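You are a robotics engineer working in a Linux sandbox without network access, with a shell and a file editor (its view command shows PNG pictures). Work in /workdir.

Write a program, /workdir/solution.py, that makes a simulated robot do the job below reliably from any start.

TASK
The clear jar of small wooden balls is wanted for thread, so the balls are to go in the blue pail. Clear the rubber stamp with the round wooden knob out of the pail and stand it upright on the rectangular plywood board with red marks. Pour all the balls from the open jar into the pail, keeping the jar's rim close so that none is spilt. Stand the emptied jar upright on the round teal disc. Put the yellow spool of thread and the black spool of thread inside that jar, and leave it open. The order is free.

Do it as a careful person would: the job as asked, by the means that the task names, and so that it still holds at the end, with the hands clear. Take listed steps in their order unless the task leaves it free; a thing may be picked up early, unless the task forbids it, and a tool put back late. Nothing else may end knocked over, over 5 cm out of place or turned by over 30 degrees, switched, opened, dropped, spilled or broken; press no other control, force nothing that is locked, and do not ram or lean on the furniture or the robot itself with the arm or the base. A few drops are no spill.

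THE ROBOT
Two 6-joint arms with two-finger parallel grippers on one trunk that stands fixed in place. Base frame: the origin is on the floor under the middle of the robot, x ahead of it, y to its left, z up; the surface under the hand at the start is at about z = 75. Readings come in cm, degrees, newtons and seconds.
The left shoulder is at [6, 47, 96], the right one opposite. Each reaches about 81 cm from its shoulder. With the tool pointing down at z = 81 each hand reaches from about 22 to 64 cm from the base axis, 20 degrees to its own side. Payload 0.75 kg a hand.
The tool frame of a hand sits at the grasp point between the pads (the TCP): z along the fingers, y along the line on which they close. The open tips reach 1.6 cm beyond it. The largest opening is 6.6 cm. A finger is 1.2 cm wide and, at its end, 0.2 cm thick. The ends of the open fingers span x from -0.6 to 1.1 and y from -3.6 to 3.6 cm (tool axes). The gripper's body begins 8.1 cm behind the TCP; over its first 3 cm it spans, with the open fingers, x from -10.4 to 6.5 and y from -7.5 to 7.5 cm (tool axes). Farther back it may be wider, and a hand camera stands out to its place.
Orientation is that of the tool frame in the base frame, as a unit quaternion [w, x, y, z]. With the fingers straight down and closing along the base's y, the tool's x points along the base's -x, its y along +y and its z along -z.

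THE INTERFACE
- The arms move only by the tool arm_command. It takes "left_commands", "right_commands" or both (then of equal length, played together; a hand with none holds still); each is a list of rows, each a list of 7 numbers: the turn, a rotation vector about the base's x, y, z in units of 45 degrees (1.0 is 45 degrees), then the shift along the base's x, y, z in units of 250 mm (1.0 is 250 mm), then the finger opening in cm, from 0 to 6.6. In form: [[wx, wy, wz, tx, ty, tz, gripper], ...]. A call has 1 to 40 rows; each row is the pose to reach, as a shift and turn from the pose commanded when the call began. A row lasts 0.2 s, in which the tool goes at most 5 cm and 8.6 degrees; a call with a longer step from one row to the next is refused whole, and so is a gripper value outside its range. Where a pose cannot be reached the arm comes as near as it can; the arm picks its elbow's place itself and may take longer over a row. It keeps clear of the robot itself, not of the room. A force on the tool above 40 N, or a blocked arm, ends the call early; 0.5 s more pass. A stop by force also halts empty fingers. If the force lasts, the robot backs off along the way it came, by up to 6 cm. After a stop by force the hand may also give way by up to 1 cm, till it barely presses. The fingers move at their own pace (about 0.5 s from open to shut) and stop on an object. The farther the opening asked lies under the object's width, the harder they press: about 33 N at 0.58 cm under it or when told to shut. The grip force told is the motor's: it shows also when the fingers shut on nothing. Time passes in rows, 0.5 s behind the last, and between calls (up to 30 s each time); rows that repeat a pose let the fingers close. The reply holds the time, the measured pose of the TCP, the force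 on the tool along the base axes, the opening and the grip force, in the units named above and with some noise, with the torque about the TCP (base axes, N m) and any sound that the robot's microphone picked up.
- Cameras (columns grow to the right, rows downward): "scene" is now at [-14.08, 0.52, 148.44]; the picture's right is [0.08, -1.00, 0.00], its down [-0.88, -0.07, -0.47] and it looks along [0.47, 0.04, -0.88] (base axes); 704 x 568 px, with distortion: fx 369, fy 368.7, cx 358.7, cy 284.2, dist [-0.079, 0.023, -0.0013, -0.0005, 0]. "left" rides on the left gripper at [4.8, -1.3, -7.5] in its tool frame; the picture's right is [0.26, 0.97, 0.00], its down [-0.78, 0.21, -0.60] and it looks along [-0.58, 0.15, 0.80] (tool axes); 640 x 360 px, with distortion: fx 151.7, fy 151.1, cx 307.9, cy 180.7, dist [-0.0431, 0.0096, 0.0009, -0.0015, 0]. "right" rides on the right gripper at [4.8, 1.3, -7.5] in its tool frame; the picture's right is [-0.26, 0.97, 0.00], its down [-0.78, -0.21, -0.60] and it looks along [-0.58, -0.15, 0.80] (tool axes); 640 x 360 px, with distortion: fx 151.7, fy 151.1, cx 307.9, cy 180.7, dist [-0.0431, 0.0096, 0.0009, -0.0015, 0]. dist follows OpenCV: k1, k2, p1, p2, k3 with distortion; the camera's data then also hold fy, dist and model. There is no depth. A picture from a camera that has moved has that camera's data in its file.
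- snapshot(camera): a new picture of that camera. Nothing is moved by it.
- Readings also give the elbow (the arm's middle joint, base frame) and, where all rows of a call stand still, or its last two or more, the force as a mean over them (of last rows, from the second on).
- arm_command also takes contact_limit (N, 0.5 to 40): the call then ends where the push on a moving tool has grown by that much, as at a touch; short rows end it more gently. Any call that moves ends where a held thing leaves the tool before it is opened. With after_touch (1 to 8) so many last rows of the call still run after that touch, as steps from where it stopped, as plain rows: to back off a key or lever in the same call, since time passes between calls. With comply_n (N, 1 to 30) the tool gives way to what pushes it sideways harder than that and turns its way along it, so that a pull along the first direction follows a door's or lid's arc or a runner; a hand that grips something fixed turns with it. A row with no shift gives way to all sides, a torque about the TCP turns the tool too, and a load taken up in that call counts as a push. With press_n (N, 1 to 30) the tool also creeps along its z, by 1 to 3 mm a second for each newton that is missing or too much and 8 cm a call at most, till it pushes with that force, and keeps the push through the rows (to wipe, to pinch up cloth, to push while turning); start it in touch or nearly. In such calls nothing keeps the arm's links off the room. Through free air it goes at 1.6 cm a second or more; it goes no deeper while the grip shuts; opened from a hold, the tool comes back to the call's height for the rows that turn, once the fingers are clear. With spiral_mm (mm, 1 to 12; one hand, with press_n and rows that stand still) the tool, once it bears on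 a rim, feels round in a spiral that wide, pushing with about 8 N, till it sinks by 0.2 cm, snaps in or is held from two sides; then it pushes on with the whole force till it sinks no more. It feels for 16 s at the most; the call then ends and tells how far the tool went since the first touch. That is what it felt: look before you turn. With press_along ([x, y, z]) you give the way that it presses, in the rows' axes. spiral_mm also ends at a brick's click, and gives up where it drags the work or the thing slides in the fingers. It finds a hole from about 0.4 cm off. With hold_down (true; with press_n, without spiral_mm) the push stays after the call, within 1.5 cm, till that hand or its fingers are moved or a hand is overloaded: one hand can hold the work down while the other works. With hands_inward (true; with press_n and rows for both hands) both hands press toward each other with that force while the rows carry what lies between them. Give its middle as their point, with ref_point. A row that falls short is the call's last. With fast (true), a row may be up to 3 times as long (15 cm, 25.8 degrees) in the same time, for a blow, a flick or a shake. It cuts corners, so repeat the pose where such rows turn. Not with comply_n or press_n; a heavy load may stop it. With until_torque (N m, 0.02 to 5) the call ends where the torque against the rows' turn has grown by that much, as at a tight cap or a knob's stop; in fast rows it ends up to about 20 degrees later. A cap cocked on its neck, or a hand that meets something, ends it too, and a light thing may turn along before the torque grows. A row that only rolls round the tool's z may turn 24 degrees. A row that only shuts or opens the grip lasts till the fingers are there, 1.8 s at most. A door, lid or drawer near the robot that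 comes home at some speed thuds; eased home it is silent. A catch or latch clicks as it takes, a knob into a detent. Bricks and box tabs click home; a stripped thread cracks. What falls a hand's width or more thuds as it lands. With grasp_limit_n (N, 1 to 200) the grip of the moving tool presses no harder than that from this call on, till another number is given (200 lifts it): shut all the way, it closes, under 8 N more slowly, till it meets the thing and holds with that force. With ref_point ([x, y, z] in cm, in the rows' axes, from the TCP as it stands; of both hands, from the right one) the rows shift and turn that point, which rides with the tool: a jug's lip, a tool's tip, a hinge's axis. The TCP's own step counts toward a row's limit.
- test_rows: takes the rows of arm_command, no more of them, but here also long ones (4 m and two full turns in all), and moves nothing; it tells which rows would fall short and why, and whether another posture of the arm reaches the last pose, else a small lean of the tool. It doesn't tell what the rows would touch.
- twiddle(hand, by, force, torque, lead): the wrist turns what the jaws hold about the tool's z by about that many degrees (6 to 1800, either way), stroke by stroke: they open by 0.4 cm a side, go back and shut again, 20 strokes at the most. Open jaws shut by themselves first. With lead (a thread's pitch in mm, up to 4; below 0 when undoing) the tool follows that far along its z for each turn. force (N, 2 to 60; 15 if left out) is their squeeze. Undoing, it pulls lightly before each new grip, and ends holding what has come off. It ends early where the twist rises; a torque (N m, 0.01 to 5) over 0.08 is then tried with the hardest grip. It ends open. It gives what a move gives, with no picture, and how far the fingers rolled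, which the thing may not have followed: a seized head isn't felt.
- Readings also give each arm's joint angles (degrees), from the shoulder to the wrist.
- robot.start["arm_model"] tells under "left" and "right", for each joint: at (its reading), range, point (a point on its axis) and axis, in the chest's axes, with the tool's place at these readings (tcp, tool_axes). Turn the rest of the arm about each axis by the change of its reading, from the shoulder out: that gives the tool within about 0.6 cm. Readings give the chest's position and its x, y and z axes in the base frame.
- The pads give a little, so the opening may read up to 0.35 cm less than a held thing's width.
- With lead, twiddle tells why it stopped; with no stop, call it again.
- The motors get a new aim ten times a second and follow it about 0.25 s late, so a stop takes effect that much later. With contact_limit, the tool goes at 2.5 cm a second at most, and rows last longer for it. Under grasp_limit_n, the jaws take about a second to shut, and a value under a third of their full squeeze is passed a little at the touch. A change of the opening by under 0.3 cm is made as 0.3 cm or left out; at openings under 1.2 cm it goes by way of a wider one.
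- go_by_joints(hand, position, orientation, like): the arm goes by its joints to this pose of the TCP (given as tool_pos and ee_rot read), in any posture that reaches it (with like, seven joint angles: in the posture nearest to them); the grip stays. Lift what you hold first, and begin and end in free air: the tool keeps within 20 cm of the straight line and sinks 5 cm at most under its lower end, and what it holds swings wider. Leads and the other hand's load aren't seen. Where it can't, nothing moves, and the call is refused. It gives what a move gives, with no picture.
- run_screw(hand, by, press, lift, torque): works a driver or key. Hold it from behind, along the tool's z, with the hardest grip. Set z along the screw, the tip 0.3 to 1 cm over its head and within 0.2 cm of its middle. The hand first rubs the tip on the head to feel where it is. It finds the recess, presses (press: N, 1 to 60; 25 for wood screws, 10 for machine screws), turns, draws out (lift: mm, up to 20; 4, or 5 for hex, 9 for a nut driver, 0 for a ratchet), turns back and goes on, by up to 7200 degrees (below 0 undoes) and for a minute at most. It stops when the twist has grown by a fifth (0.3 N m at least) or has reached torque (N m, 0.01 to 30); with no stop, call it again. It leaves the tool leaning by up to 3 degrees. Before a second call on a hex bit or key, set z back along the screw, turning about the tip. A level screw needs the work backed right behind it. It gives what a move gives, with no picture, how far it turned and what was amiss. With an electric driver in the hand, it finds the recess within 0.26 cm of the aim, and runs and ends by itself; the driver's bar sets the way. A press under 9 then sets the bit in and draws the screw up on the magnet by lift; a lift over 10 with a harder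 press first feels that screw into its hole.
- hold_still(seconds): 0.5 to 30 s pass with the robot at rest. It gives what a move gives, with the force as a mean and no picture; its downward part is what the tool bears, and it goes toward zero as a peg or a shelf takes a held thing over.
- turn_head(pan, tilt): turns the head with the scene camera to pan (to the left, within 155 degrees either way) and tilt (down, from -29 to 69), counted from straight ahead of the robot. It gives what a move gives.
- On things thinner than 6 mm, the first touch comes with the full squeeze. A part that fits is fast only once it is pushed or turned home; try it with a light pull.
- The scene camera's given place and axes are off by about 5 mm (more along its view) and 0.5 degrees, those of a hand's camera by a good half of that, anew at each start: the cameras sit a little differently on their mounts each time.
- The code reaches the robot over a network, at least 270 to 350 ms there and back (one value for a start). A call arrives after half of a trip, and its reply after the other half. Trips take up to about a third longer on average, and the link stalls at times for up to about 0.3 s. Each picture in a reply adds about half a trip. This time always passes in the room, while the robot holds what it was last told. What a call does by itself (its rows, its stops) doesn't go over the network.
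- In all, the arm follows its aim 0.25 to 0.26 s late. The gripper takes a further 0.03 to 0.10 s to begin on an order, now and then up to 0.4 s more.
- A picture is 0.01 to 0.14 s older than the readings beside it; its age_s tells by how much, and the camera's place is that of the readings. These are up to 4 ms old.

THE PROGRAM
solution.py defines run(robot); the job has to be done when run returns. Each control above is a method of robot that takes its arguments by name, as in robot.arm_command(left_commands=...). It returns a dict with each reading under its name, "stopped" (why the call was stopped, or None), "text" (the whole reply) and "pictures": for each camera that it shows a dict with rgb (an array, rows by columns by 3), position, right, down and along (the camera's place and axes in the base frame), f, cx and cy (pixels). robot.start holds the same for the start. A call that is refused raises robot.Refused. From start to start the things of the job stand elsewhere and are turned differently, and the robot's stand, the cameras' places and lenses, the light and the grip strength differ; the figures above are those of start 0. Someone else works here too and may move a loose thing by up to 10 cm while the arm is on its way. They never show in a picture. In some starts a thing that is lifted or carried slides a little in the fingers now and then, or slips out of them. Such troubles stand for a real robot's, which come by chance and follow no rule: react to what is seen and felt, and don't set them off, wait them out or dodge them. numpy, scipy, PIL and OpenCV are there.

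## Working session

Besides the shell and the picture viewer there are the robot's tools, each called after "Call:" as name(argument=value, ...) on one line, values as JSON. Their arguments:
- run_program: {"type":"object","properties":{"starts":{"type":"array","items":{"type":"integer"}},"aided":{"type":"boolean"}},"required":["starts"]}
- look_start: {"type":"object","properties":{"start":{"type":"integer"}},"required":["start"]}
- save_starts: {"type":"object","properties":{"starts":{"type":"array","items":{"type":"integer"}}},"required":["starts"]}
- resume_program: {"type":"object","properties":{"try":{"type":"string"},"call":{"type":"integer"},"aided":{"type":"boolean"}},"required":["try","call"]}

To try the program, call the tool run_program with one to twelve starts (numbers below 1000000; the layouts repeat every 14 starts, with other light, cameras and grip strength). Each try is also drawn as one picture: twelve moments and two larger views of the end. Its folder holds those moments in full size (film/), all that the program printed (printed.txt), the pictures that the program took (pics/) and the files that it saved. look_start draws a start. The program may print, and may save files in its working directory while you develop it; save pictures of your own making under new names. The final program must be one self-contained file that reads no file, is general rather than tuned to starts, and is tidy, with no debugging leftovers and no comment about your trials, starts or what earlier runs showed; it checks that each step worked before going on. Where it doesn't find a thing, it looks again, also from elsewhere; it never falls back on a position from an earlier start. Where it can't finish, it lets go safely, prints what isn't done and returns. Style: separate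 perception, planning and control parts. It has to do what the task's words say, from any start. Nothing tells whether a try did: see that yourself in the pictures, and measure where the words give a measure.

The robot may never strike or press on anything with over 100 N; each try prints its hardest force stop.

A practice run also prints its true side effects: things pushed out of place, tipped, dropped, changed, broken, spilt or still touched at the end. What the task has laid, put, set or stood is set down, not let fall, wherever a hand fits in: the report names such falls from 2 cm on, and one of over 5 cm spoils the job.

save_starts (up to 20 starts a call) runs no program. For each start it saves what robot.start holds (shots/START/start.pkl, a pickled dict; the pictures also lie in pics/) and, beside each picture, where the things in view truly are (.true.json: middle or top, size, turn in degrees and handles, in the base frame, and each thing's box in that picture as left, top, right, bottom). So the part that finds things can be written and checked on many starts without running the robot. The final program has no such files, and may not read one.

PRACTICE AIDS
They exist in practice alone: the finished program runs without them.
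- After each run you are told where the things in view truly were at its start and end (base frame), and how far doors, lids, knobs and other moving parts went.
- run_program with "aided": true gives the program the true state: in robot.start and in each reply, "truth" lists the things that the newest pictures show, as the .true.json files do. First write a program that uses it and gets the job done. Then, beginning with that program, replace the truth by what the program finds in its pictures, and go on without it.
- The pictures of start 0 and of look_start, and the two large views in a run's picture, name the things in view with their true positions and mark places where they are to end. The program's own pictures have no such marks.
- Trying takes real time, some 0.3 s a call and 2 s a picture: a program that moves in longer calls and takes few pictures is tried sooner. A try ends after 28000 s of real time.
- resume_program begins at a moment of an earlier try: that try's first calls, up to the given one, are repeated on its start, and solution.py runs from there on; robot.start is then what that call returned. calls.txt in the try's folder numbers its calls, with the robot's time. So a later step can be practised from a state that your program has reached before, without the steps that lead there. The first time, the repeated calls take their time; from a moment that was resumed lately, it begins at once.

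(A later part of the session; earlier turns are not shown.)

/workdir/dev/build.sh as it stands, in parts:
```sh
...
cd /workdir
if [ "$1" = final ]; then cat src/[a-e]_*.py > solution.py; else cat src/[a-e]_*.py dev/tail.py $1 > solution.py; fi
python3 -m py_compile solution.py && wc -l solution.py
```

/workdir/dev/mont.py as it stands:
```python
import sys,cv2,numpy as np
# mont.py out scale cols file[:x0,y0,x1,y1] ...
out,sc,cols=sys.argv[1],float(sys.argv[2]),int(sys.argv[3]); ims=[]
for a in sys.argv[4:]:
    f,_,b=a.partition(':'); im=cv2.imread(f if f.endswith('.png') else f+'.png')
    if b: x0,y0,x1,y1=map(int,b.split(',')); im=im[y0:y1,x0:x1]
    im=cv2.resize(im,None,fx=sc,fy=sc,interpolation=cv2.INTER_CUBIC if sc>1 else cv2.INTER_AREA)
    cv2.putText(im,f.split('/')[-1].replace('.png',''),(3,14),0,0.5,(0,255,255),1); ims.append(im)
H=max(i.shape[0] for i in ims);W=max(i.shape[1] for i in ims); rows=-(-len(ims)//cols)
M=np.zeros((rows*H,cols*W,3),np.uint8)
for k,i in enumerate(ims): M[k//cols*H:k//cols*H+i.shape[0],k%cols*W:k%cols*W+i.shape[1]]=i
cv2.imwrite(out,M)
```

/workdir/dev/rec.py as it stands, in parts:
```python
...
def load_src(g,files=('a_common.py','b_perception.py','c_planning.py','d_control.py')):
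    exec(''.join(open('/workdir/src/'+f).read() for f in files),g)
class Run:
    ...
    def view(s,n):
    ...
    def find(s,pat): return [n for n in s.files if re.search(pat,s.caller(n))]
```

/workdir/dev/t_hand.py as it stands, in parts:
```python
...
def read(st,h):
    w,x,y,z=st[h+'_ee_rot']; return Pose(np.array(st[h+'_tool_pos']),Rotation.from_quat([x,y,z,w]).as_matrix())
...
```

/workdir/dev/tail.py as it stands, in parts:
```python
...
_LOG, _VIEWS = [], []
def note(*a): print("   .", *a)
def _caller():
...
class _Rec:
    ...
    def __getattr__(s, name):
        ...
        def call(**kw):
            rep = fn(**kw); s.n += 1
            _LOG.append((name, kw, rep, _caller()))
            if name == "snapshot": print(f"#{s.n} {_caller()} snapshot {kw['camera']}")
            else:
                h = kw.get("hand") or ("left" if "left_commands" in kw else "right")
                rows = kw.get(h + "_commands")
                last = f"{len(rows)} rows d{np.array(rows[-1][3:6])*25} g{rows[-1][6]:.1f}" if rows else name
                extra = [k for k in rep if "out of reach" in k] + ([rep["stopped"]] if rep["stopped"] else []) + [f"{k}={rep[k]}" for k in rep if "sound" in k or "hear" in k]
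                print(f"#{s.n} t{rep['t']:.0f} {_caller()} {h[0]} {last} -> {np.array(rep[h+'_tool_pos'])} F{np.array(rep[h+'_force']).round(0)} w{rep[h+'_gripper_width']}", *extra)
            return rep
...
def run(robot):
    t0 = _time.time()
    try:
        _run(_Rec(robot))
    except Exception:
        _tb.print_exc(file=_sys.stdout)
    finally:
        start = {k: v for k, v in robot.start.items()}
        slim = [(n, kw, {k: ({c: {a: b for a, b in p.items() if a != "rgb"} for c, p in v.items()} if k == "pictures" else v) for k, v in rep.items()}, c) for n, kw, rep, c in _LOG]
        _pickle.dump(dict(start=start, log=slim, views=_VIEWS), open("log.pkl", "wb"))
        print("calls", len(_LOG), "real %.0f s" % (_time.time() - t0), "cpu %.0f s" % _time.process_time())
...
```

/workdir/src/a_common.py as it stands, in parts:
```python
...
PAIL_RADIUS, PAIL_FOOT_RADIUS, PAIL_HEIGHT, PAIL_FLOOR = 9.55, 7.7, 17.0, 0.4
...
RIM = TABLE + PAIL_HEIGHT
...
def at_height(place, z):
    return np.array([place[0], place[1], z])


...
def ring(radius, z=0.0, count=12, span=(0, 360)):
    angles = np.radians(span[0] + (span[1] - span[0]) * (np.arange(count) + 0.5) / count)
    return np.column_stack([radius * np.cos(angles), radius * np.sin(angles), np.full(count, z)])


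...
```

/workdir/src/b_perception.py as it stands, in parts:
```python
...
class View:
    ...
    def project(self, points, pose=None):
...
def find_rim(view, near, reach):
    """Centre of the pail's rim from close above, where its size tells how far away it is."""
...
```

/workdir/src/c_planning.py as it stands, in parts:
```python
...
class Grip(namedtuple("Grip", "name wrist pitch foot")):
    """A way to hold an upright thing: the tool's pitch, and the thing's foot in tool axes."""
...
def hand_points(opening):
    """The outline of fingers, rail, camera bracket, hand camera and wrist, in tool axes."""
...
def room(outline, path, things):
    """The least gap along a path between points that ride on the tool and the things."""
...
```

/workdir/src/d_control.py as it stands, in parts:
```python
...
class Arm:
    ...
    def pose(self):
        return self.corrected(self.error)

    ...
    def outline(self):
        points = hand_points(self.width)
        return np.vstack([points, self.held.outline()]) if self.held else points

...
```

```bash
cd /workdir && python3 - <<'E'
s=open('dev/tail.py').read()
s=s.replace('def note(*a): print("   .", *a)','''_TRACE = open("trace.txt", "w")
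_print = print
def _trace(*a): _print(*a, file=_TRACE, flush=True)
def print(*a, **k): _trace(*a); _print(*a)
def note(*a): _trace("   .", *a)''')
s=s.replace('''if name == "snapshot": print(''','''if name == "snapshot": _trace(''').replace('''                print(f"#{s.n} t''','''                _trace(f"#{s.n} t''')
s=s.replace("_tb.print_exc(file=_sys.stdout)","print(_tb.format_exc()[-900:])")
open('dev/tail.py','w').write(s)
E
cut -c1-190 runs/008_start5/printed.txt | sed -n 1,125p
```

```text
#1 t1  r turn_head -> [ 26.84 -10.94 116.66] F[-1. -1.  0.] w6.6
#2 t5 look_around/park/travel l 14 rows d[ 2.73 37.08 -4.63] g6.6 -> [ 30.14  47.39 112.2 ] F[11.  1.  9.] w6.6
#3 t8 look_around/park/travel r 14 rows d[  3.17 -36.06  -4.66] g6.6 -> [ 30.2  -47.31 112.24] F[11.  2.  8.] w6.6
#4 clear_stamp/look_around/head_view snapshot scene
   . things {'pail': array([41.5 ,  7.52, 75.  ]), 'board': array([47.9, 35.4, 75.6]), 'disc': array([ 51.72, -10.49,  75.5 ]), 'jar': array([ 54.4, -22. ,  75. ]), 'yellow': array([40.36, -
#5 t14 clear_stamp/take_stamp/travel l 15 rows d[  6.1  -34.02 -11.13] g6.6 -> [ 35.98  13.2  101.47] F[ 2. -1.  8.] w6.6
#6 clear_stamp/take_stamp/look snapshot left
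   . located [-2.23 -0.41  2.63] [ 0.55 -0.53  0.03] matches 55 
   . rim [41.2   8.07 92.14] 0.632528 [41.5   7.52 75.  ]
   . knob Circle(centre=array([41.53,  7.83, 81.41]), scale=np.float64(0.9691460173603197), support=np.float64(0.8055555555555556)) 0.22310998737812043
   . grip 81 0.0 [ 0.24 -0.17  0.4 ]
#7 t17 clear_stamp/take_stamp/settle l 7 rows d[ 5.04 -4.9  -9.73] g5.4 -> [40.59  8.68 91.29] F[-14.  15.  -3.] w5.41
#8 t18 clear_stamp/take_stamp/settle l 1 rows d[ 0.4  -0.36  0.36] g5.4 -> [41.    8.23 91.57] F[-15.  16.  -3.] w5.41
#9 clear_stamp/take_stamp/look snapshot left
   . knob Circle(centre=array([41.63,  7.59, 81.57]), scale=np.float64(0.8496978543872438), support=np.float64(0.5972222222222222)) 0.23087865598499774
#10 t20 clear_stamp/take_stamp/settle l 4 rows d[ 0.16 -0.2  -5.74] g5.4 -> [41.51  7.88 86.38] F[ 3. -5.  6.] w5.41
#11 t21 clear_stamp/take_stamp/settle l 1 rows d[-0.34  0.13 -0.53] g5.4 -> [41.28  8.11 85.76] F[ 3. -3.  7.] w5.41
#12 clear_stamp/take_stamp/look snapshot left
   . knob Circle(centre=array([41.38,  7.73, 81.36]), scale=np.float64(1.01079786262458), support=np.float64(0.7638888888888888)) 0.2999672632664442
#13 t23 clear_stamp/take_stamp/settle l 2 rows d[-0.41  0.08 -3.07] g5.4 -> [40.81  8.21 82.8 ] F[ 4. -4.  6.] w5.41
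#14 clear_stamp/take_stamp/look snapshot left
#15 t24 take_stamp/grasp/set_opening l 2 rows d[0. 0. 0.] g0.0 -> [40.77  8.25 82.63] F[ 2. -1.  8.] w2.99
#16 t26 clear_stamp/take_stamp/withdraw l 3 rows d[0. 0. 5.] g0.0 -> [40.35  8.62 84.93] F[-1.  1. -9.] w2.99
#17 t30 clear_stamp/stand_stamp/travel l 17 rows d[ 9.98 26.49  8.9 ] g0.0 -> [50.88 34.55 97.06] F[ 3. -1.  6.] w2.99
#18 clear_stamp/stand_stamp/look snapshot left
   . located [-1.79 -1.77  2.76] [ 1.08 -0.01 -0.04] matches 43 
   . board [48.  35.6 75.6] 0.5339303891228594 [47.9 35.4 75.6]
#19 t33 set_down/sink/settle l 7 rows d[ -3.77   1.02 -11.47] g0.0 -> [47.02 35.51 85.31] F[ 4. -2.  5.] w2.99
#20 t34 set_down/sink/settle l 1 rows d[-0.01  0.08 -1.36] g0.0 -> [46.95 35.56 83.9 ] F[ 3. -1.  6.] w2.99
#21 t35 stand_stamp/set_down/sink l 1 rows d[ 0.06  0.03 -0.35] g0.0 -> [46.97 35.61 83.41] F[-1.  0.  5.] w2.99
#22 t36 stand_stamp/set_down/sink l 1 rows d[ 0.04 -0.02 -0.35] g0.0 -> [47.07 35.57 83.19] F[ 3. -1.  6.] w2.99
#23 t38 stand_stamp/set_down/sink l 1 rows d[-0.06  0.02 -0.35] g0.0 -> [47.04 35.58 82.9 ] F[ 3. -2.  8.] w2.99
#24 t38 stand_stamp/set_down/sink l 1 rows d[-0.03  0.01 -0.35] g0.0 -> [47.13 35.57 82.81] F[ 9. -2. 14.] w2.99
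#25 t39 stand_stamp/set_down/sink l 1 rows d[-0.12  0.02 -0.35] g0.0 -> [47.14 35.57 82.82] F[-0. -1. 15.] w2.99
#26 t41 set_down/release/set_opening l 2 rows d[0. 0. 0.] g6.6 -> [46.78 35.73 82.13] F[-1.  1.  5.] w6.6
#27 t42 clear_stamp/stand_stamp/withdraw l 3 rows d[0. 0. 5.] g6.6 -> [46.2  36.05 85.37] F[ -2.  -0. -10.] w6.6
#28 clear_stamp/stand_stamp/look snapshot left
   . stamp at [48.  35.6 75.6]
#29 t46 look_around/park/travel l 15 rows d[-17.27  10.96  26.59] g6.6 -> [ 29.94  46.51 113.41] F[13. -2.  8.] w6.6
#30 empty_jar/look_around/head_view snapshot scene
   . things {'pail': array([41.47,  7.58, 75.  ]), 'board': array([47.85, 35.45, 75.6 ]), 'disc': array([ 51.72, -10.48,  75.5 ]), 'jar': array([ 54.4, -22. ,  75. ]), 'yellow': array([40.36
#31 t52 empty_jar/take_jar/bend_wrist r go_by_joints -> [ 44.06 -46.98 101.98] F[1. 0. 9.] w6.6
#32 t55 empty_jar/take_jar/travel r 13 rows d[  3.16  21.27 -14.27] g6.6 -> [ 46.91 -25.94  87.53] F[-4.  0.  6.] w6.6
#33 empty_jar/take_jar/look snapshot right
   . located [-2.18 -1.46  5.19] [0.03 0.71 0.09] matches 41 
   . jar [ 54.2 -23.   75. ] 0.7055241135235166 [ 54.4 -22.   75. ] [ 55.71 -22.65  75.  ] 0.032181215
#34 t57 empty_jar/take_jar/settle r 3 rows d[ 2.56  0.74 -4.27] g6.6 -> [ 49.25 -25.43  83.04] F[-7. -6.  6.] w6.6
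#35 t58 empty_jar/take_jar/settle r 1 rows d[0.26 0.21 0.08] g6.6 -> [ 49.66 -25.15  83.18] F[-8. -7.  5.] w6.6
#36 empty_jar/take_jar/look snapshot right
   . jar sides [ 55.55 -22.86  75.  ] 0.027156686
#37 t60 empty_jar/take_jar/settle r 3 rows d[ 3.42  0.31 -1.61] g6.6 -> [ 52.86 -24.49  81.45] F[-11.  -3.   6.] w6.6
#38 t61 empty_jar/take_jar/settle r 1 rows d[ 0.26 -0.32  0.07] g6.6 -> [ 53.1  -24.83  81.32] F[-9. -4.  4.] w6.6
#39 empty_jar/take_jar/look snapshot right
   . jar sides [ 55.78 -22.64  75.  ] 0.01814412
#40 t63 empty_jar/take_jar/settle r 1 rows d[ 1.1   0.7  -0.35] g6.6 -> [ 54.39 -24.24  81.06] F[-10.  -5.   6.] w6.6
#41 t64 empty_jar/take_jar/settle r 1 rows d[-0.11  0.13 -0.14] g6.6 -> [ 54.36 -24.13  80.93] F[-9. -5.  7.] w6.6
#42 t65 empty_jar/take_jar/settle r 2 rows d[ 1.92  1.05 -1.31] g6.6 -> [ 56.13 -23.09  79.6 ] F[-12.  -3.   6.] w6.6
#43 empty_jar/take_jar/look snapshot right
#44 t67 take_jar/grasp/set_opening r 2 rows d[0. 0. 0.] g0.0 -> [ 56.22 -23.03  79.58] F[-9. -4.  6.] w5.3
#45 t69 empty_jar/take_jar/withdraw r 3 rows d[0. 0. 5.] g0.0 -> [ 56.19 -23.13  82.56] F[ 12.   5. -12.] w5.3
#46 t73 empty_jar/pour/travel r 17 rows d[-13.36  31.42  18.  ] g0.0 -> [ 43.09   8.34 101.62] F[ -6. -16.   3.] w5.3
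#47 t77 attempt/empty_jar/pour r 14 rows d[-3.92  1.19 -4.16] g0.0 -> [39.09  9.58 97.1 ] F[ -6. -12.  -3.] w5.3
#48 empty_jar/pour/look snapshot right
   . rim [41.39  8.52 91.34] 0.30021387 [41.47  7.58 75.  ]
#49 t80 attempt/empty_jar/pour r 11 rows d[ 1.63 -0.18 -1.86] g0.0 -> [40.76  9.46 96.13] F[-1.  2.  2.] w5.3
#50 empty_jar/pour/look snapshot right
   . rim2 [40.67  7.91 92.78] 0.457663
#51 t86 attempt/empty_jar/pour r 22 rows d[-1.71 -3.13  0.73] g0.0 -> [39.34  6.23 96.39] F[4. 8. 0.] w5.3
#52 t87 attempt/empty_jar/pour r 4 rows d[-1.53 -1.14  0.09] g0.0 -> [37.9   5.16 97.53] F[3. 3. 5.] w5.25
#53 t91 attempt/empty_jar/pour r 12 rows d[-0.09 -0.07 -1.05] g0.0 -> [37.79  5.17 96.42] F[1. 2. 5.] w5.25
#54 empty_jar/pour/look snapshot right
#55 t93 attempt/empty_jar/pour r 6 rows d[ 2.83  2.31 -0.59] g0.0 -> [39.96  7.46 94.09] F[-2. -2. -4.] w5.25
#56 empty_jar/pour/look snapshot right
   . balls 0.0
#57 t99 attempt/empty_jar/pour r 22 rows d[-0.66  3.1   3.39] g0.0 -> [39.82 10.6  98.38] F[3. 7. 2.] w5.27
#58 t102 attempt/empty_jar/pour r 11 rows d[ 2.93 -1.38  1.52] g0.0 -> [ 42.6    9.29 100.42] F[3. 4. 3.] w5.27
#59 t106 empty_jar/stand_jar/travel r 13 rows d[  9.53 -20.13 -15.  ] g0.0 -> [ 51.8  -11.14  85.51] F[-12.  -8.   3.] w5.27
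#60 empty_jar/stand_jar/look snapshot right
   . located [-2.18 -1.46  5.19] [0.03 0.71 0.75] matches 9 FAILED
#61 stand_jar/check_unmoved/head_view snapshot scene
   . unmoved [ 51.73 -10.5   75.5 ] [ 51.72 -10.48  75.5 ]
#62 t108 set_down/sink/settle r 2 rows d[ 0.27  0.28 -3.24] g0.0 -> [ 51.95 -11.03  82.13] F[-9. -7.  7.] w5.27
#63 t109 set_down/sink/settle r 1 rows d[ 0.18  0.19 -1.51] g0.0 -> [ 52.1  -10.81  80.64] F[-9. -7.  7.] w5.27
#64 t110 stand_jar/set_down/sink r 1 rows d[ 0.03 -0.03 -0.35] g0.0 -> [ 52.18 -10.73  80.24] F[-10.  -7.   6.] w5.27
#65 t111 stand_jar/set_down/sink r 1 rows d[-0.05 -0.11 -0.35] g0.0 -> [ 52.26 -10.73  80.19] F[-6. -4.  8.] w5.27
#66 t112 stand_jar/set_down/sink r 1 rows d[-0.13 -0.11 -0.35] g0.0 -> [ 52.26 -10.72  80.19] F[-3. -2.  8.] w5.25
#67 t114 set_down/release/set_opening r 2 rows d[0. 0. 0.] g6.6 -> [ 52.24 -10.88  79.82] F[-2. -1.  6.] w6.56
#68 t115 empty_jar/stand_jar/withdraw r 4 rows d[-4.1  -3.23  2.96] g6.6 -> [ 48.11 -14.31  81.04] F[ 11.   8. -10.] w6.56
#69 empty_jar/stand_jar/look snapshot right
#70 t120 look_around/park/travel r 17 rows d[ -4.07 -33.38  20.28] g6.6 -> [ 44.35 -47.2  102.97] F[13.  4. -6.] w6.56
#71 stow/look_around/head_view snapshot scene
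   . things {'pail': array([45.22,  8.68, 75.  ]), 'board': array([47.85, 35.45, 75.6 ]), 'disc': array([ 51.73, -10.49,  75.5 ]), 'yellow': array([40.35, -6.82, 75.  ]), 'black': array([ 35
#72 t125 attempt/stow/bend_wrist r go_by_joints -> [ 30.21 -46.89 111.03] F[ 1. -0. -7.] w6.56
#73 t130 stow/take_spool/travel r 20 rows d[ 10.    39.34 -23.49] g4.8 -> [39.68 -7.71 88.29] F[1. 2. 6.] w4.76
#74 stow/take_spool/look snapshot right
   . located [-2.04 -3.05  3.91] [0.52 0.45 0.35] matches 28 
   . flange Circle(centre=array([40.33, -6.8 , 79.3 ]), scale=np.float64(1.0306084678900453), support=np.float64(1.0)) 0.8694826722300301
#75 t132 stow/take_spool/settle r 4 rows d[-0.22  0.43 -5.51] g4.8 -> [39.51 -7.21 82.79] F[-0.  1.  4.] w4.76
#76 stow/take_spool/look snapshot right
   . flange Circle(centre=array([40.11, -6.83, 79.3 ]), scale=np.float64(1.0149975715814203), support=np.float64(0.7361111111111112)) 0.8118836159507434
#77 t134 stow/take_spool/settle r 2 rows d[-0.13 -0.09 -2.23] g4.8 -> [39.42 -7.24 80.62] F[1. 2. 6.] w4.76
#78 t135 stow/take_spool/settle r 1 rows d[-0.04 -0.07 -0.15] g4.8 -> [39.34 -7.31 80.35] F[-2.  0.  4.] w4.76
#79 t136 stow/take_spool/settle r 1 rows d[0.04 0.   0.12] g4.8 -> [39.43 -7.37 80.35] F[-1.  0.  5.] w4.76
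#80 t137 stow/take_spool/settle r 1 rows d[-0.05  0.06  0.12] g4.8 -> [39.42 -7.42 80.32] F[-1. -2.  3.] w4.76
#81 t138 stow/take_spool/settle r 1 rows d[-0.04  0.11  0.15] g4.8 -> [39.42 -7.47 80.29] F[ 1. -1.  3.] w4.76
#82 t140 take_spool/grasp/set_opening r 2 rows d[0. 0. 0.] g0.0 -> [39.4  -7.52 80.28] F[-5. -8.  2.] w2.67
#83 t141 stow/take_spool/withdraw r 3 rows d[0. 0. 5.] g0.0 -> [39.08 -7.89 83.19] F[-0. -1. -8.] w2.67
#84 t144 put_in_jar/look_into_jar/travel r 10 rows d[16.64 -0.62  8.31] g0.0 -> [52.32 -8.18 93.4 ] F[-12.  -8.  -0.] w2.67 right hand out of reach, approached as far as the arm can
#85 put_in_jar/look_into_jar/look snapshot right
   . located [-3.09 -2.79  1.24] [ 0.82  0.14 -0.32] matches 72 
   . mouth [ 50.85 -10.24  75.5 ] 0.20700564980506897 Circle(centre=array([ 50.85, -10.24,  82.5 ]), scale=np.float64(1.0026997695031983), support=np.float64(0.875)) [ 51.72 -10.48  75.5 ]
#86 t146 put_in_jar/look_into_jar/travel r 4 rows d[ 2.22  0.25 -1.76] g0.0 -> [52.34 -8.26 93.4 ] F[-9. -8.  0.] w2.67 right hand out of reach, approached as far as the arm can
#87 put_in_jar/look_into_jar/look snapshot right
   . located [-3.02 -2.81  1.15] [ 0.84  0.11 -0.27] matches 72 
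   . mouth [ 50.88 -10.25  75.5 ] 0.18751707673072815 Circle(centre=array([ 50.88, -10.25,  82.5 ]), scale=np.float64(1.0019595563781802), support=np.float64(0.8611111111111112)) [ 50.85 -10
   . in hand Circle(centre=array([53.07, -8.17, 92.3 ]), scale=np.float64(0.9729086234412838), support=np.float64(0.2638888888888889)) [0.21 0.   0.78] [0.05 0.03 1.01]
#88 t150 stow/put_in_jar/settle r 7 rows d[-2.39 -2.15 -1.76] g0.0 -> [ 49.68 -10.29  89.82] F[17. 15. -3.] w2.67
#89 t151 stow/put_in_jar/settle r 2 rows d[ 0.26 -0.15  1.78] g0.0 -> [ 49.95 -10.46  91.52] F[16. 13. -3.] w2.67
#90 t152 stow/put_in_jar/settle r 2 rows d[-0.01  0.02 -1.82] g0.0 -> [ 49.98 -10.45  90.85] F[10.  9.  2.] w2.67
#91 t153 stow/put_in_jar/settle r 1 rows d[-0.04  0.01 -1.15] g0.0 -> [ 49.95 -10.45  90.77] F[-5. -5.  1.] w2.67
#92 t154 stow/put_in_jar/settle r 1 rows d[-0.01  0.01 -1.07] g0.0 -> [ 49.74 -10.52  89.52] F[-14. -12.  -1.] w2.67
#93 t155 stow/put_in_jar/settle r 1 rows d[0.2  0.08 0.18] g0.0 -> [ 49.89 -10.41  89.58] F[-12.  -9.   0.] w2.67
#94 stow/put_in_jar/look snapshot right
#95 t157 put_in_jar/sink/settle r 1 rows d[ 0.04  0.01 -1.72] g0.0 -> [ 50.25 -10.17  88.37] F[2. 2. 5.] w2.67
#96 t158 put_in_jar/sink/settle r 1 rows d[-0.31 -0.27 -0.57] g0.0 -> [ 49.96 -10.44  87.67] F[4. 2. 5.] w2.67
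```

View /workdir/runs/008_start5/film.png

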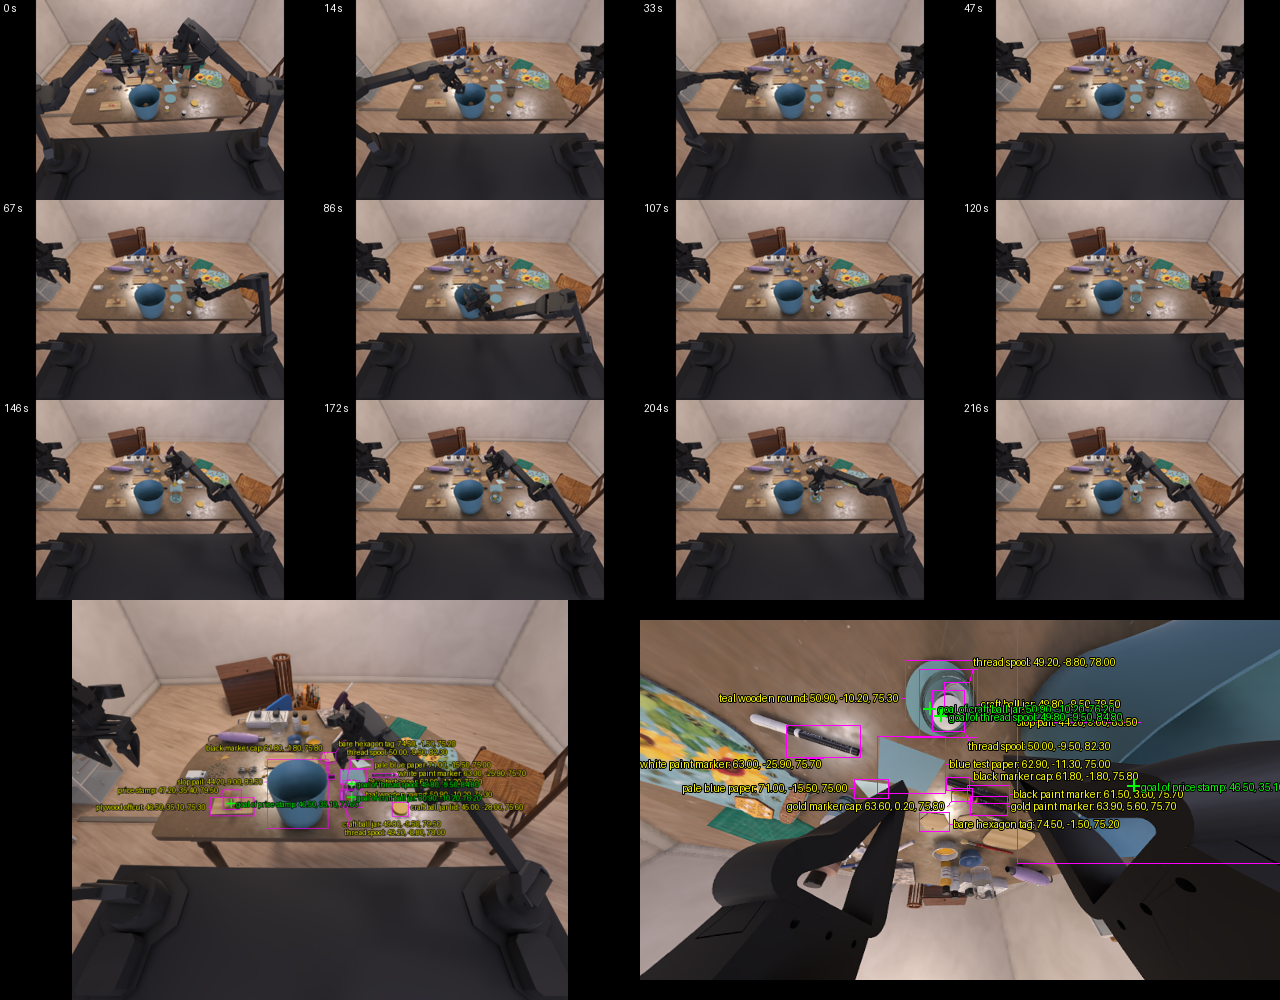

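```bash
cd /workdir && cat > /tmp/t1.py <<'E'
import sys,time; sys.path.insert(0,'/workdir/dev')
from rec import *
load_src(globals())
import cv2
np.set_printoptions(precision=2,suppress=True)
ims=[]
for run,pail in (('008_start5',(41.47,7.58)),('008_start3',(42.7,1.7)),('008_start1',(41.96,9.53)),('008_start4',(39.1,17.6))):
  r=Run('/workdir/runs/'+run,globals())
  for n in r.find('pour/look')[:4]:
    v=r.view(n)
    p=np.array([*pail,75])
    rim=find_rim(v,p,5); 
    g=Grip(*v.held)
    out=np.vstack([hand_points(5.5), g.outline()])
    print(run,n,round(v.score,2),rim,'tool',v.tool.p,'room',room(out,[v.tool],{'pail':p}), 'cam',v.pose.p-p)
    im=v.rgb.astype(np.uint8)[...,::-1].copy()
    for c,col in ((at_height(p,RIM),(0,0,255)),(rim,(0,255,255))):
      if c is not None:
       for q in v.project(c+ring(PAIL_RADIUS,count=90)):
        if abs(q).max()<2000: cv2.circle(im,(int(q[0]),int(q[1])),1,col,-1)
    cv2.putText(im,f'{run} {n}',(5,15),0,0.5,(0,255,255),1)
    ims.append(cv2.resize(im,None,fx=0.7,fy=0.7,interpolation=cv2.INTER_AREA))
while len(ims)%3: ims.append(ims[0]*0)
cv2.imwrite('/tmp/m.png',np.vstack([np.hstack(ims[i:i+3]) for i in range(0,len(ims),3)]))
E
python3 /tmp/t1.py
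```

```text
008_start5 48 0.31 [40.9   7.93 91.53] tool [39.15 10.33 97.16] room 2.172056365512131 cam [-10.69   2.83  24.94]
008_start5 50 0.48 [40.67  7.91 92.78] tool [40.87 10.18 96.91] room 2.996517472762473 cam [-6.36  2.62 28.59]
008_start5 54 0.2 None tool [37.86  5.81 97.17] room 1.7047539685637805 cam [-9.76 -7.04 25.65]
008_start5 56 0.46 [43.72  8.87 92.24] tool [40.09  8.19 94.94] room 0.9143181841200209 cam [-6.24 -2.62 26.56]
008_start3 48 0.34 [42.35  2.19 92.36] tool [40.58  4.4  96.83] room 1.8310713046624294 cam [-10.37   3.36  25.1 ]
008_start3 50 0.39 [42.59  2.11 92.06] tool [41.89  3.83 96.44] room 2.730516502634165 cam [-6.39  2.29 28.37]
008_start3 54 0.17 None tool [38.67 -0.39 97.64] room 2.2586821582981873 cam [-10.39  -7.36  25.98]
008_start3 56 0.33 [42.46  1.33 91.59] tool [41.34  1.61 93.94] room 0.47714455671491496 cam [-6.28 -3.23 25.68]
008_start1 51 0.25 None tool [39.6  11.93 97.81] room 2.7759593540879273 cam [-10.52   2.44  26.27]
008_start1 58 0.31 [42.28 10.94 92.3 ] tool [39.39 11.69 96.71] room 1.6418677214614525 cam [-10.75   2.02  25.11]
008_start1 64 0.24 None tool [39.74 11.9  97.38] room 2.4210515316009955 cam [-10.39   2.33  25.83]
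008_start4 54 0.14 None tool [42.43 17.75 97.47] room 2.302870274568172 cam [ 6.66 -7.84 23.51]
008_start4 61 0.34 [39.72 17.85 91.4 ] tool [37.3  20.33 96.95] room 1.897240761934358 cam [-9.92  1.83 24.98]
008_start4 69 0.14 None tool [42.53 17.53 97.03] room 2.032898083315478 cam [ 6.74 -8.07 23.07]
```

View /tmp/m.png

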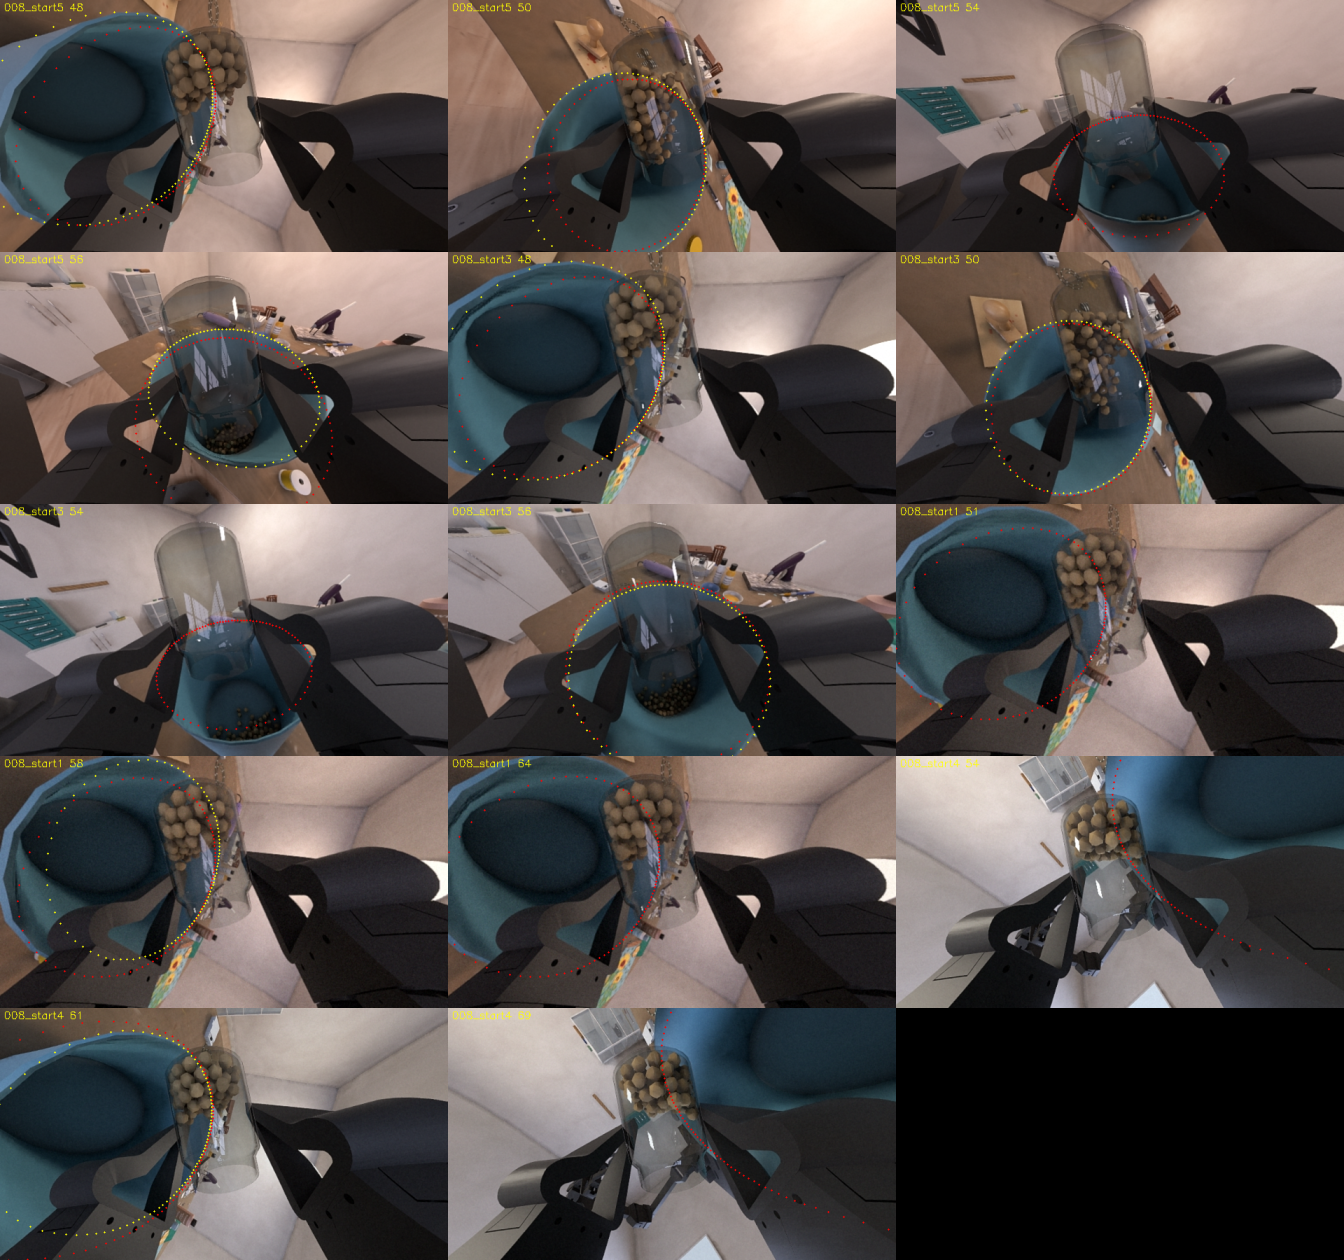

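```bash
cd /workdir && cut -c1-200 runs/008_start3/printed.txt | grep -n "" | sed -n '/#83 /,/#101 /p'; grep -n "things" runs/008_start4/printed.txt | cut -c1-260; cat > dev/pics.py <<'E'
import sys; sys.path.insert(0,'/workdir/dev')
from rec import *
import subprocess
r=Run('/workdir/runs/'+sys.argv[1],{})
crop=[a for a in sys.argv[4:] if ',' in a]
ns=[int(a) for a in sys.argv[4:] if a.isdigit()]
subprocess.run(['python3','/workdir/dev/mont.py','/tmp/m.png',sys.argv[2],sys.argv[3]]+[r.files[n]+(':'+crop[0] if crop else '') for n in ns])
E
grep "snapshot right" runs/008_start3/printed.txt | tail -6
```

```text
107:#83 t140 take_spool/grasp/set_opening r 2 rows d[0. 0. 0.] g0.0 -> [ 29.69 -18.43  80.13] F[3. 4. 8.] w2.65
108:#84 t141 stow/take_spool/withdraw r 3 rows d[0. 0. 5.] g0.0 -> [ 29.3  -19.13  83.51] F[ -2.  -1. -10.] w2.65
109:#85 t144 put_in_jar/look_into_jar/travel r 11 rows d[21.43  3.9   7.67] g0.0 -> [ 51.03 -14.78  92.11] F[-24. -17.  -5.] w2.65
110:#86 put_in_jar/look_into_jar/look snapshot right
111:   . located [ 1.18 -1.01  0.1 ] [0.44 0.16 0.33] matches 59 
112:   . mouth [ 45.9  -16.97  75.5 ] 0.22265757047213042 Circle(centre=array([ 45.9 , -16.97,  82.5 ]), scale=np.float64(1.0189232061265399), support=np.float64(0.8333333333333334)) [ 46.5  -17.01  75.5 
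113:   . in hand Circle(centre=array([ 51.44, -14.5 ,  91.59]), scale=np.float64(1.2014859091191943), support=np.float64(0.2777777777777778)) [ 0.28 -0.    0.84] [ 0.77  0.33 -0.54]
114:#87 t147 stow/put_in_jar/settle r 4 rows d[-5.33 -2.15 -1.1 ] g0.0 -> [ 45.98 -17.09  89.38] F[22. 15.  0.] w2.65
115:#88 t148 stow/put_in_jar/settle r 1 rows d[-0.29  0.14  1.64] g0.0 -> [ 45.78 -16.93  90.89] F[17. 12. -3.] w2.65
116:#89 t149 stow/put_in_jar/settle r 2 rows d[-0.09 -0.02 -1.77] g0.0 -> [ 45.54 -17.05  89.81] F[18. 12.  2.] w2.65
117:#90 t150 stow/put_in_jar/settle r 1 rows d[ 0.15  0.1  -0.69] g0.0 -> [ 45.71 -16.88  89.77] F[8. 5. 2.] w2.65
118:#91 t151 stow/put_in_jar/settle r 1 rows d[-0.02 -0.07 -0.65] g0.0 -> [ 45.62 -16.77  89.68] F[3. 3. 4.] w2.65
119:#92 t152 stow/put_in_jar/settle r 1 rows d[ 0.07 -0.18 -0.56] g0.0 -> [ 45.52 -16.85  89.32] F[-8. -7.  0.] w2.65
120:#93 t153 stow/put_in_jar/settle r 1 rows d[ 0.17 -0.1  -0.2 ] g0.0 -> [ 45.61 -17.03  88.97] F[-11.  -8.   1.] w2.65
121:#94 stow/put_in_jar/look snapshot right
122:#95 t155 put_in_jar/sink/settle r 1 rows d[ 0.13  0.1  -1.72] g0.0 -> [ 45.9  -16.87  87.61] F[2. 1. 6.] w2.65
123:#96 t156 put_in_jar/sink/settle r 2 rows d[-0.21 -0.08 -1.89] g0.0 -> [ 45.83 -16.98  85.74] F[4. 3. 6.] w2.65
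124:#97 t157 stow/put_in_jar/sink r 1 rows d[-0.14  0.03 -0.35] g0.0 -> [ 45.75 -16.99  85.34] F[4. 2. 5.] w2.65
125:#98 t158 stow/put_in_jar/sink r 1 rows d[-0.06  0.04 -0.35] g0.0 -> [ 45.67 -16.94  85.05] F[4. 3. 7.] w2.65
126:#99 t159 stow/put_in_jar/sink r 1 rows d[ 0.02 -0.01 -0.35] g0.0 -> [ 45.72 -16.99  84.63] F[3. 2. 6.] w2.65
127:#100 t160 stow/put_in_jar/sink r 1 rows d[-0.03  0.04 -0.11] g0.0 -> [ 45.59 -17.06  84.4 ] F[5. 3. 6.] w2.65
128:   . stalled False [-0.1  -0.11 -0.12]
129:#101 stow/put_in_jar/look snapshot right
5:   . things {'pail': array([39.17, 17.5 , 75.  ]), 'board': array([35.3 , 40.65, 75.6 ]), 'disc': array([43.12, -6.61, 75.5 ]), 'jar': array([ 47.6, -16.4,  75. ]), 'yellow': array([ 30.71, -10.17,  75.  ]), 'black': array([ 40.68, -18.51,  75.  ])}
41:   . things {'pail': array([39.15, 17.66, 75.  ]), 'board': array([33.95, 40.4 , 75.6 ]), 'disc': array([43.11, -6.61, 75.5 ]), 'jar': array([ 47.6, -16.4,  75. ]), 'yellow': array([ 30.71, -10.16,  75.  ]), 'black': array([ 40.68, -18.51,  75.  ]), 'stamp'
76:   . things {'pail': array([39.11, 17.65, 75.  ]), 'board': array([33.85, 40.35, 75.6 ]), 'disc': array([34.42, -3.03, 75.5 ]), 'yellow': array([ 30.72, -10.16,  75.  ]), 'black': array([ 40.69, -18.52,  75.  ]), 'stamp': array([33.8, 40.5, 75.6])}
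86:   . things {'pail': array([39.16, 17.55, 75.  ]), 'board': array([33.85, 40.35, 75.6 ]), 'disc': array([34.42, -3.03, 75.5 ]), 'yellow': array([ 30.72, -10.16,  75.  ]), 'black': array([ 40.69, -18.52,  75.  ]), 'stamp': array([33.8, 40.5, 75.6])}
97:   . things {'pail': array([39.09, 17.52, 75.  ]), 'board': array([33.85, 40.35, 75.6 ]), 'disc': array([34.42, -3.03, 75.5 ]), 'yellow': array([ 30.72, -10.16,  75.  ]), 'black': array([ 40.69, -18.52,  75.  ]), 'stamp': array([33.8, 40.5, 75.6])}
#80 stow/take_spool/look snapshot right
#86 put_in_jar/look_into_jar/look snapshot right
#94 stow/put_in_jar/look snapshot right
#101 stow/put_in_jar/look snapshot right
#103 stow/put_in_jar/look snapshot right
#106 put_in_jar/look_into_jar/look snapshot right
```

```bash
cd /workdir && python3 dev/pics.py 008_start3 2.2 3 86 94 101 103 106 200,20,420,240 && cp /tmp/m.png /tmp/m3.png && grep "snapshot right" runs/008_start5/printed.txt | tail -13 | cut -d' ' -f1,2 | tr '\n' ' ' 
```

```text
#101 stow/put_in_jar/look #103 stow/put_in_jar/look #106 put_in_jar/look_into_jar/look #108 put_in_jar/look_into_jar/look #112 stow/take_spool/look #115 stow/take_spool/look #121 put_in_jar/look_into_jar/look #123 put_in_jar/look_into_jar/look #131 stow/put_in_jar/look #137 stow/put_in_jar/look #139 stow/put_in_jar/look #142 put_in_jar/look_into_jar/look #144 put_in_jar/look_into_jar/look 
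```

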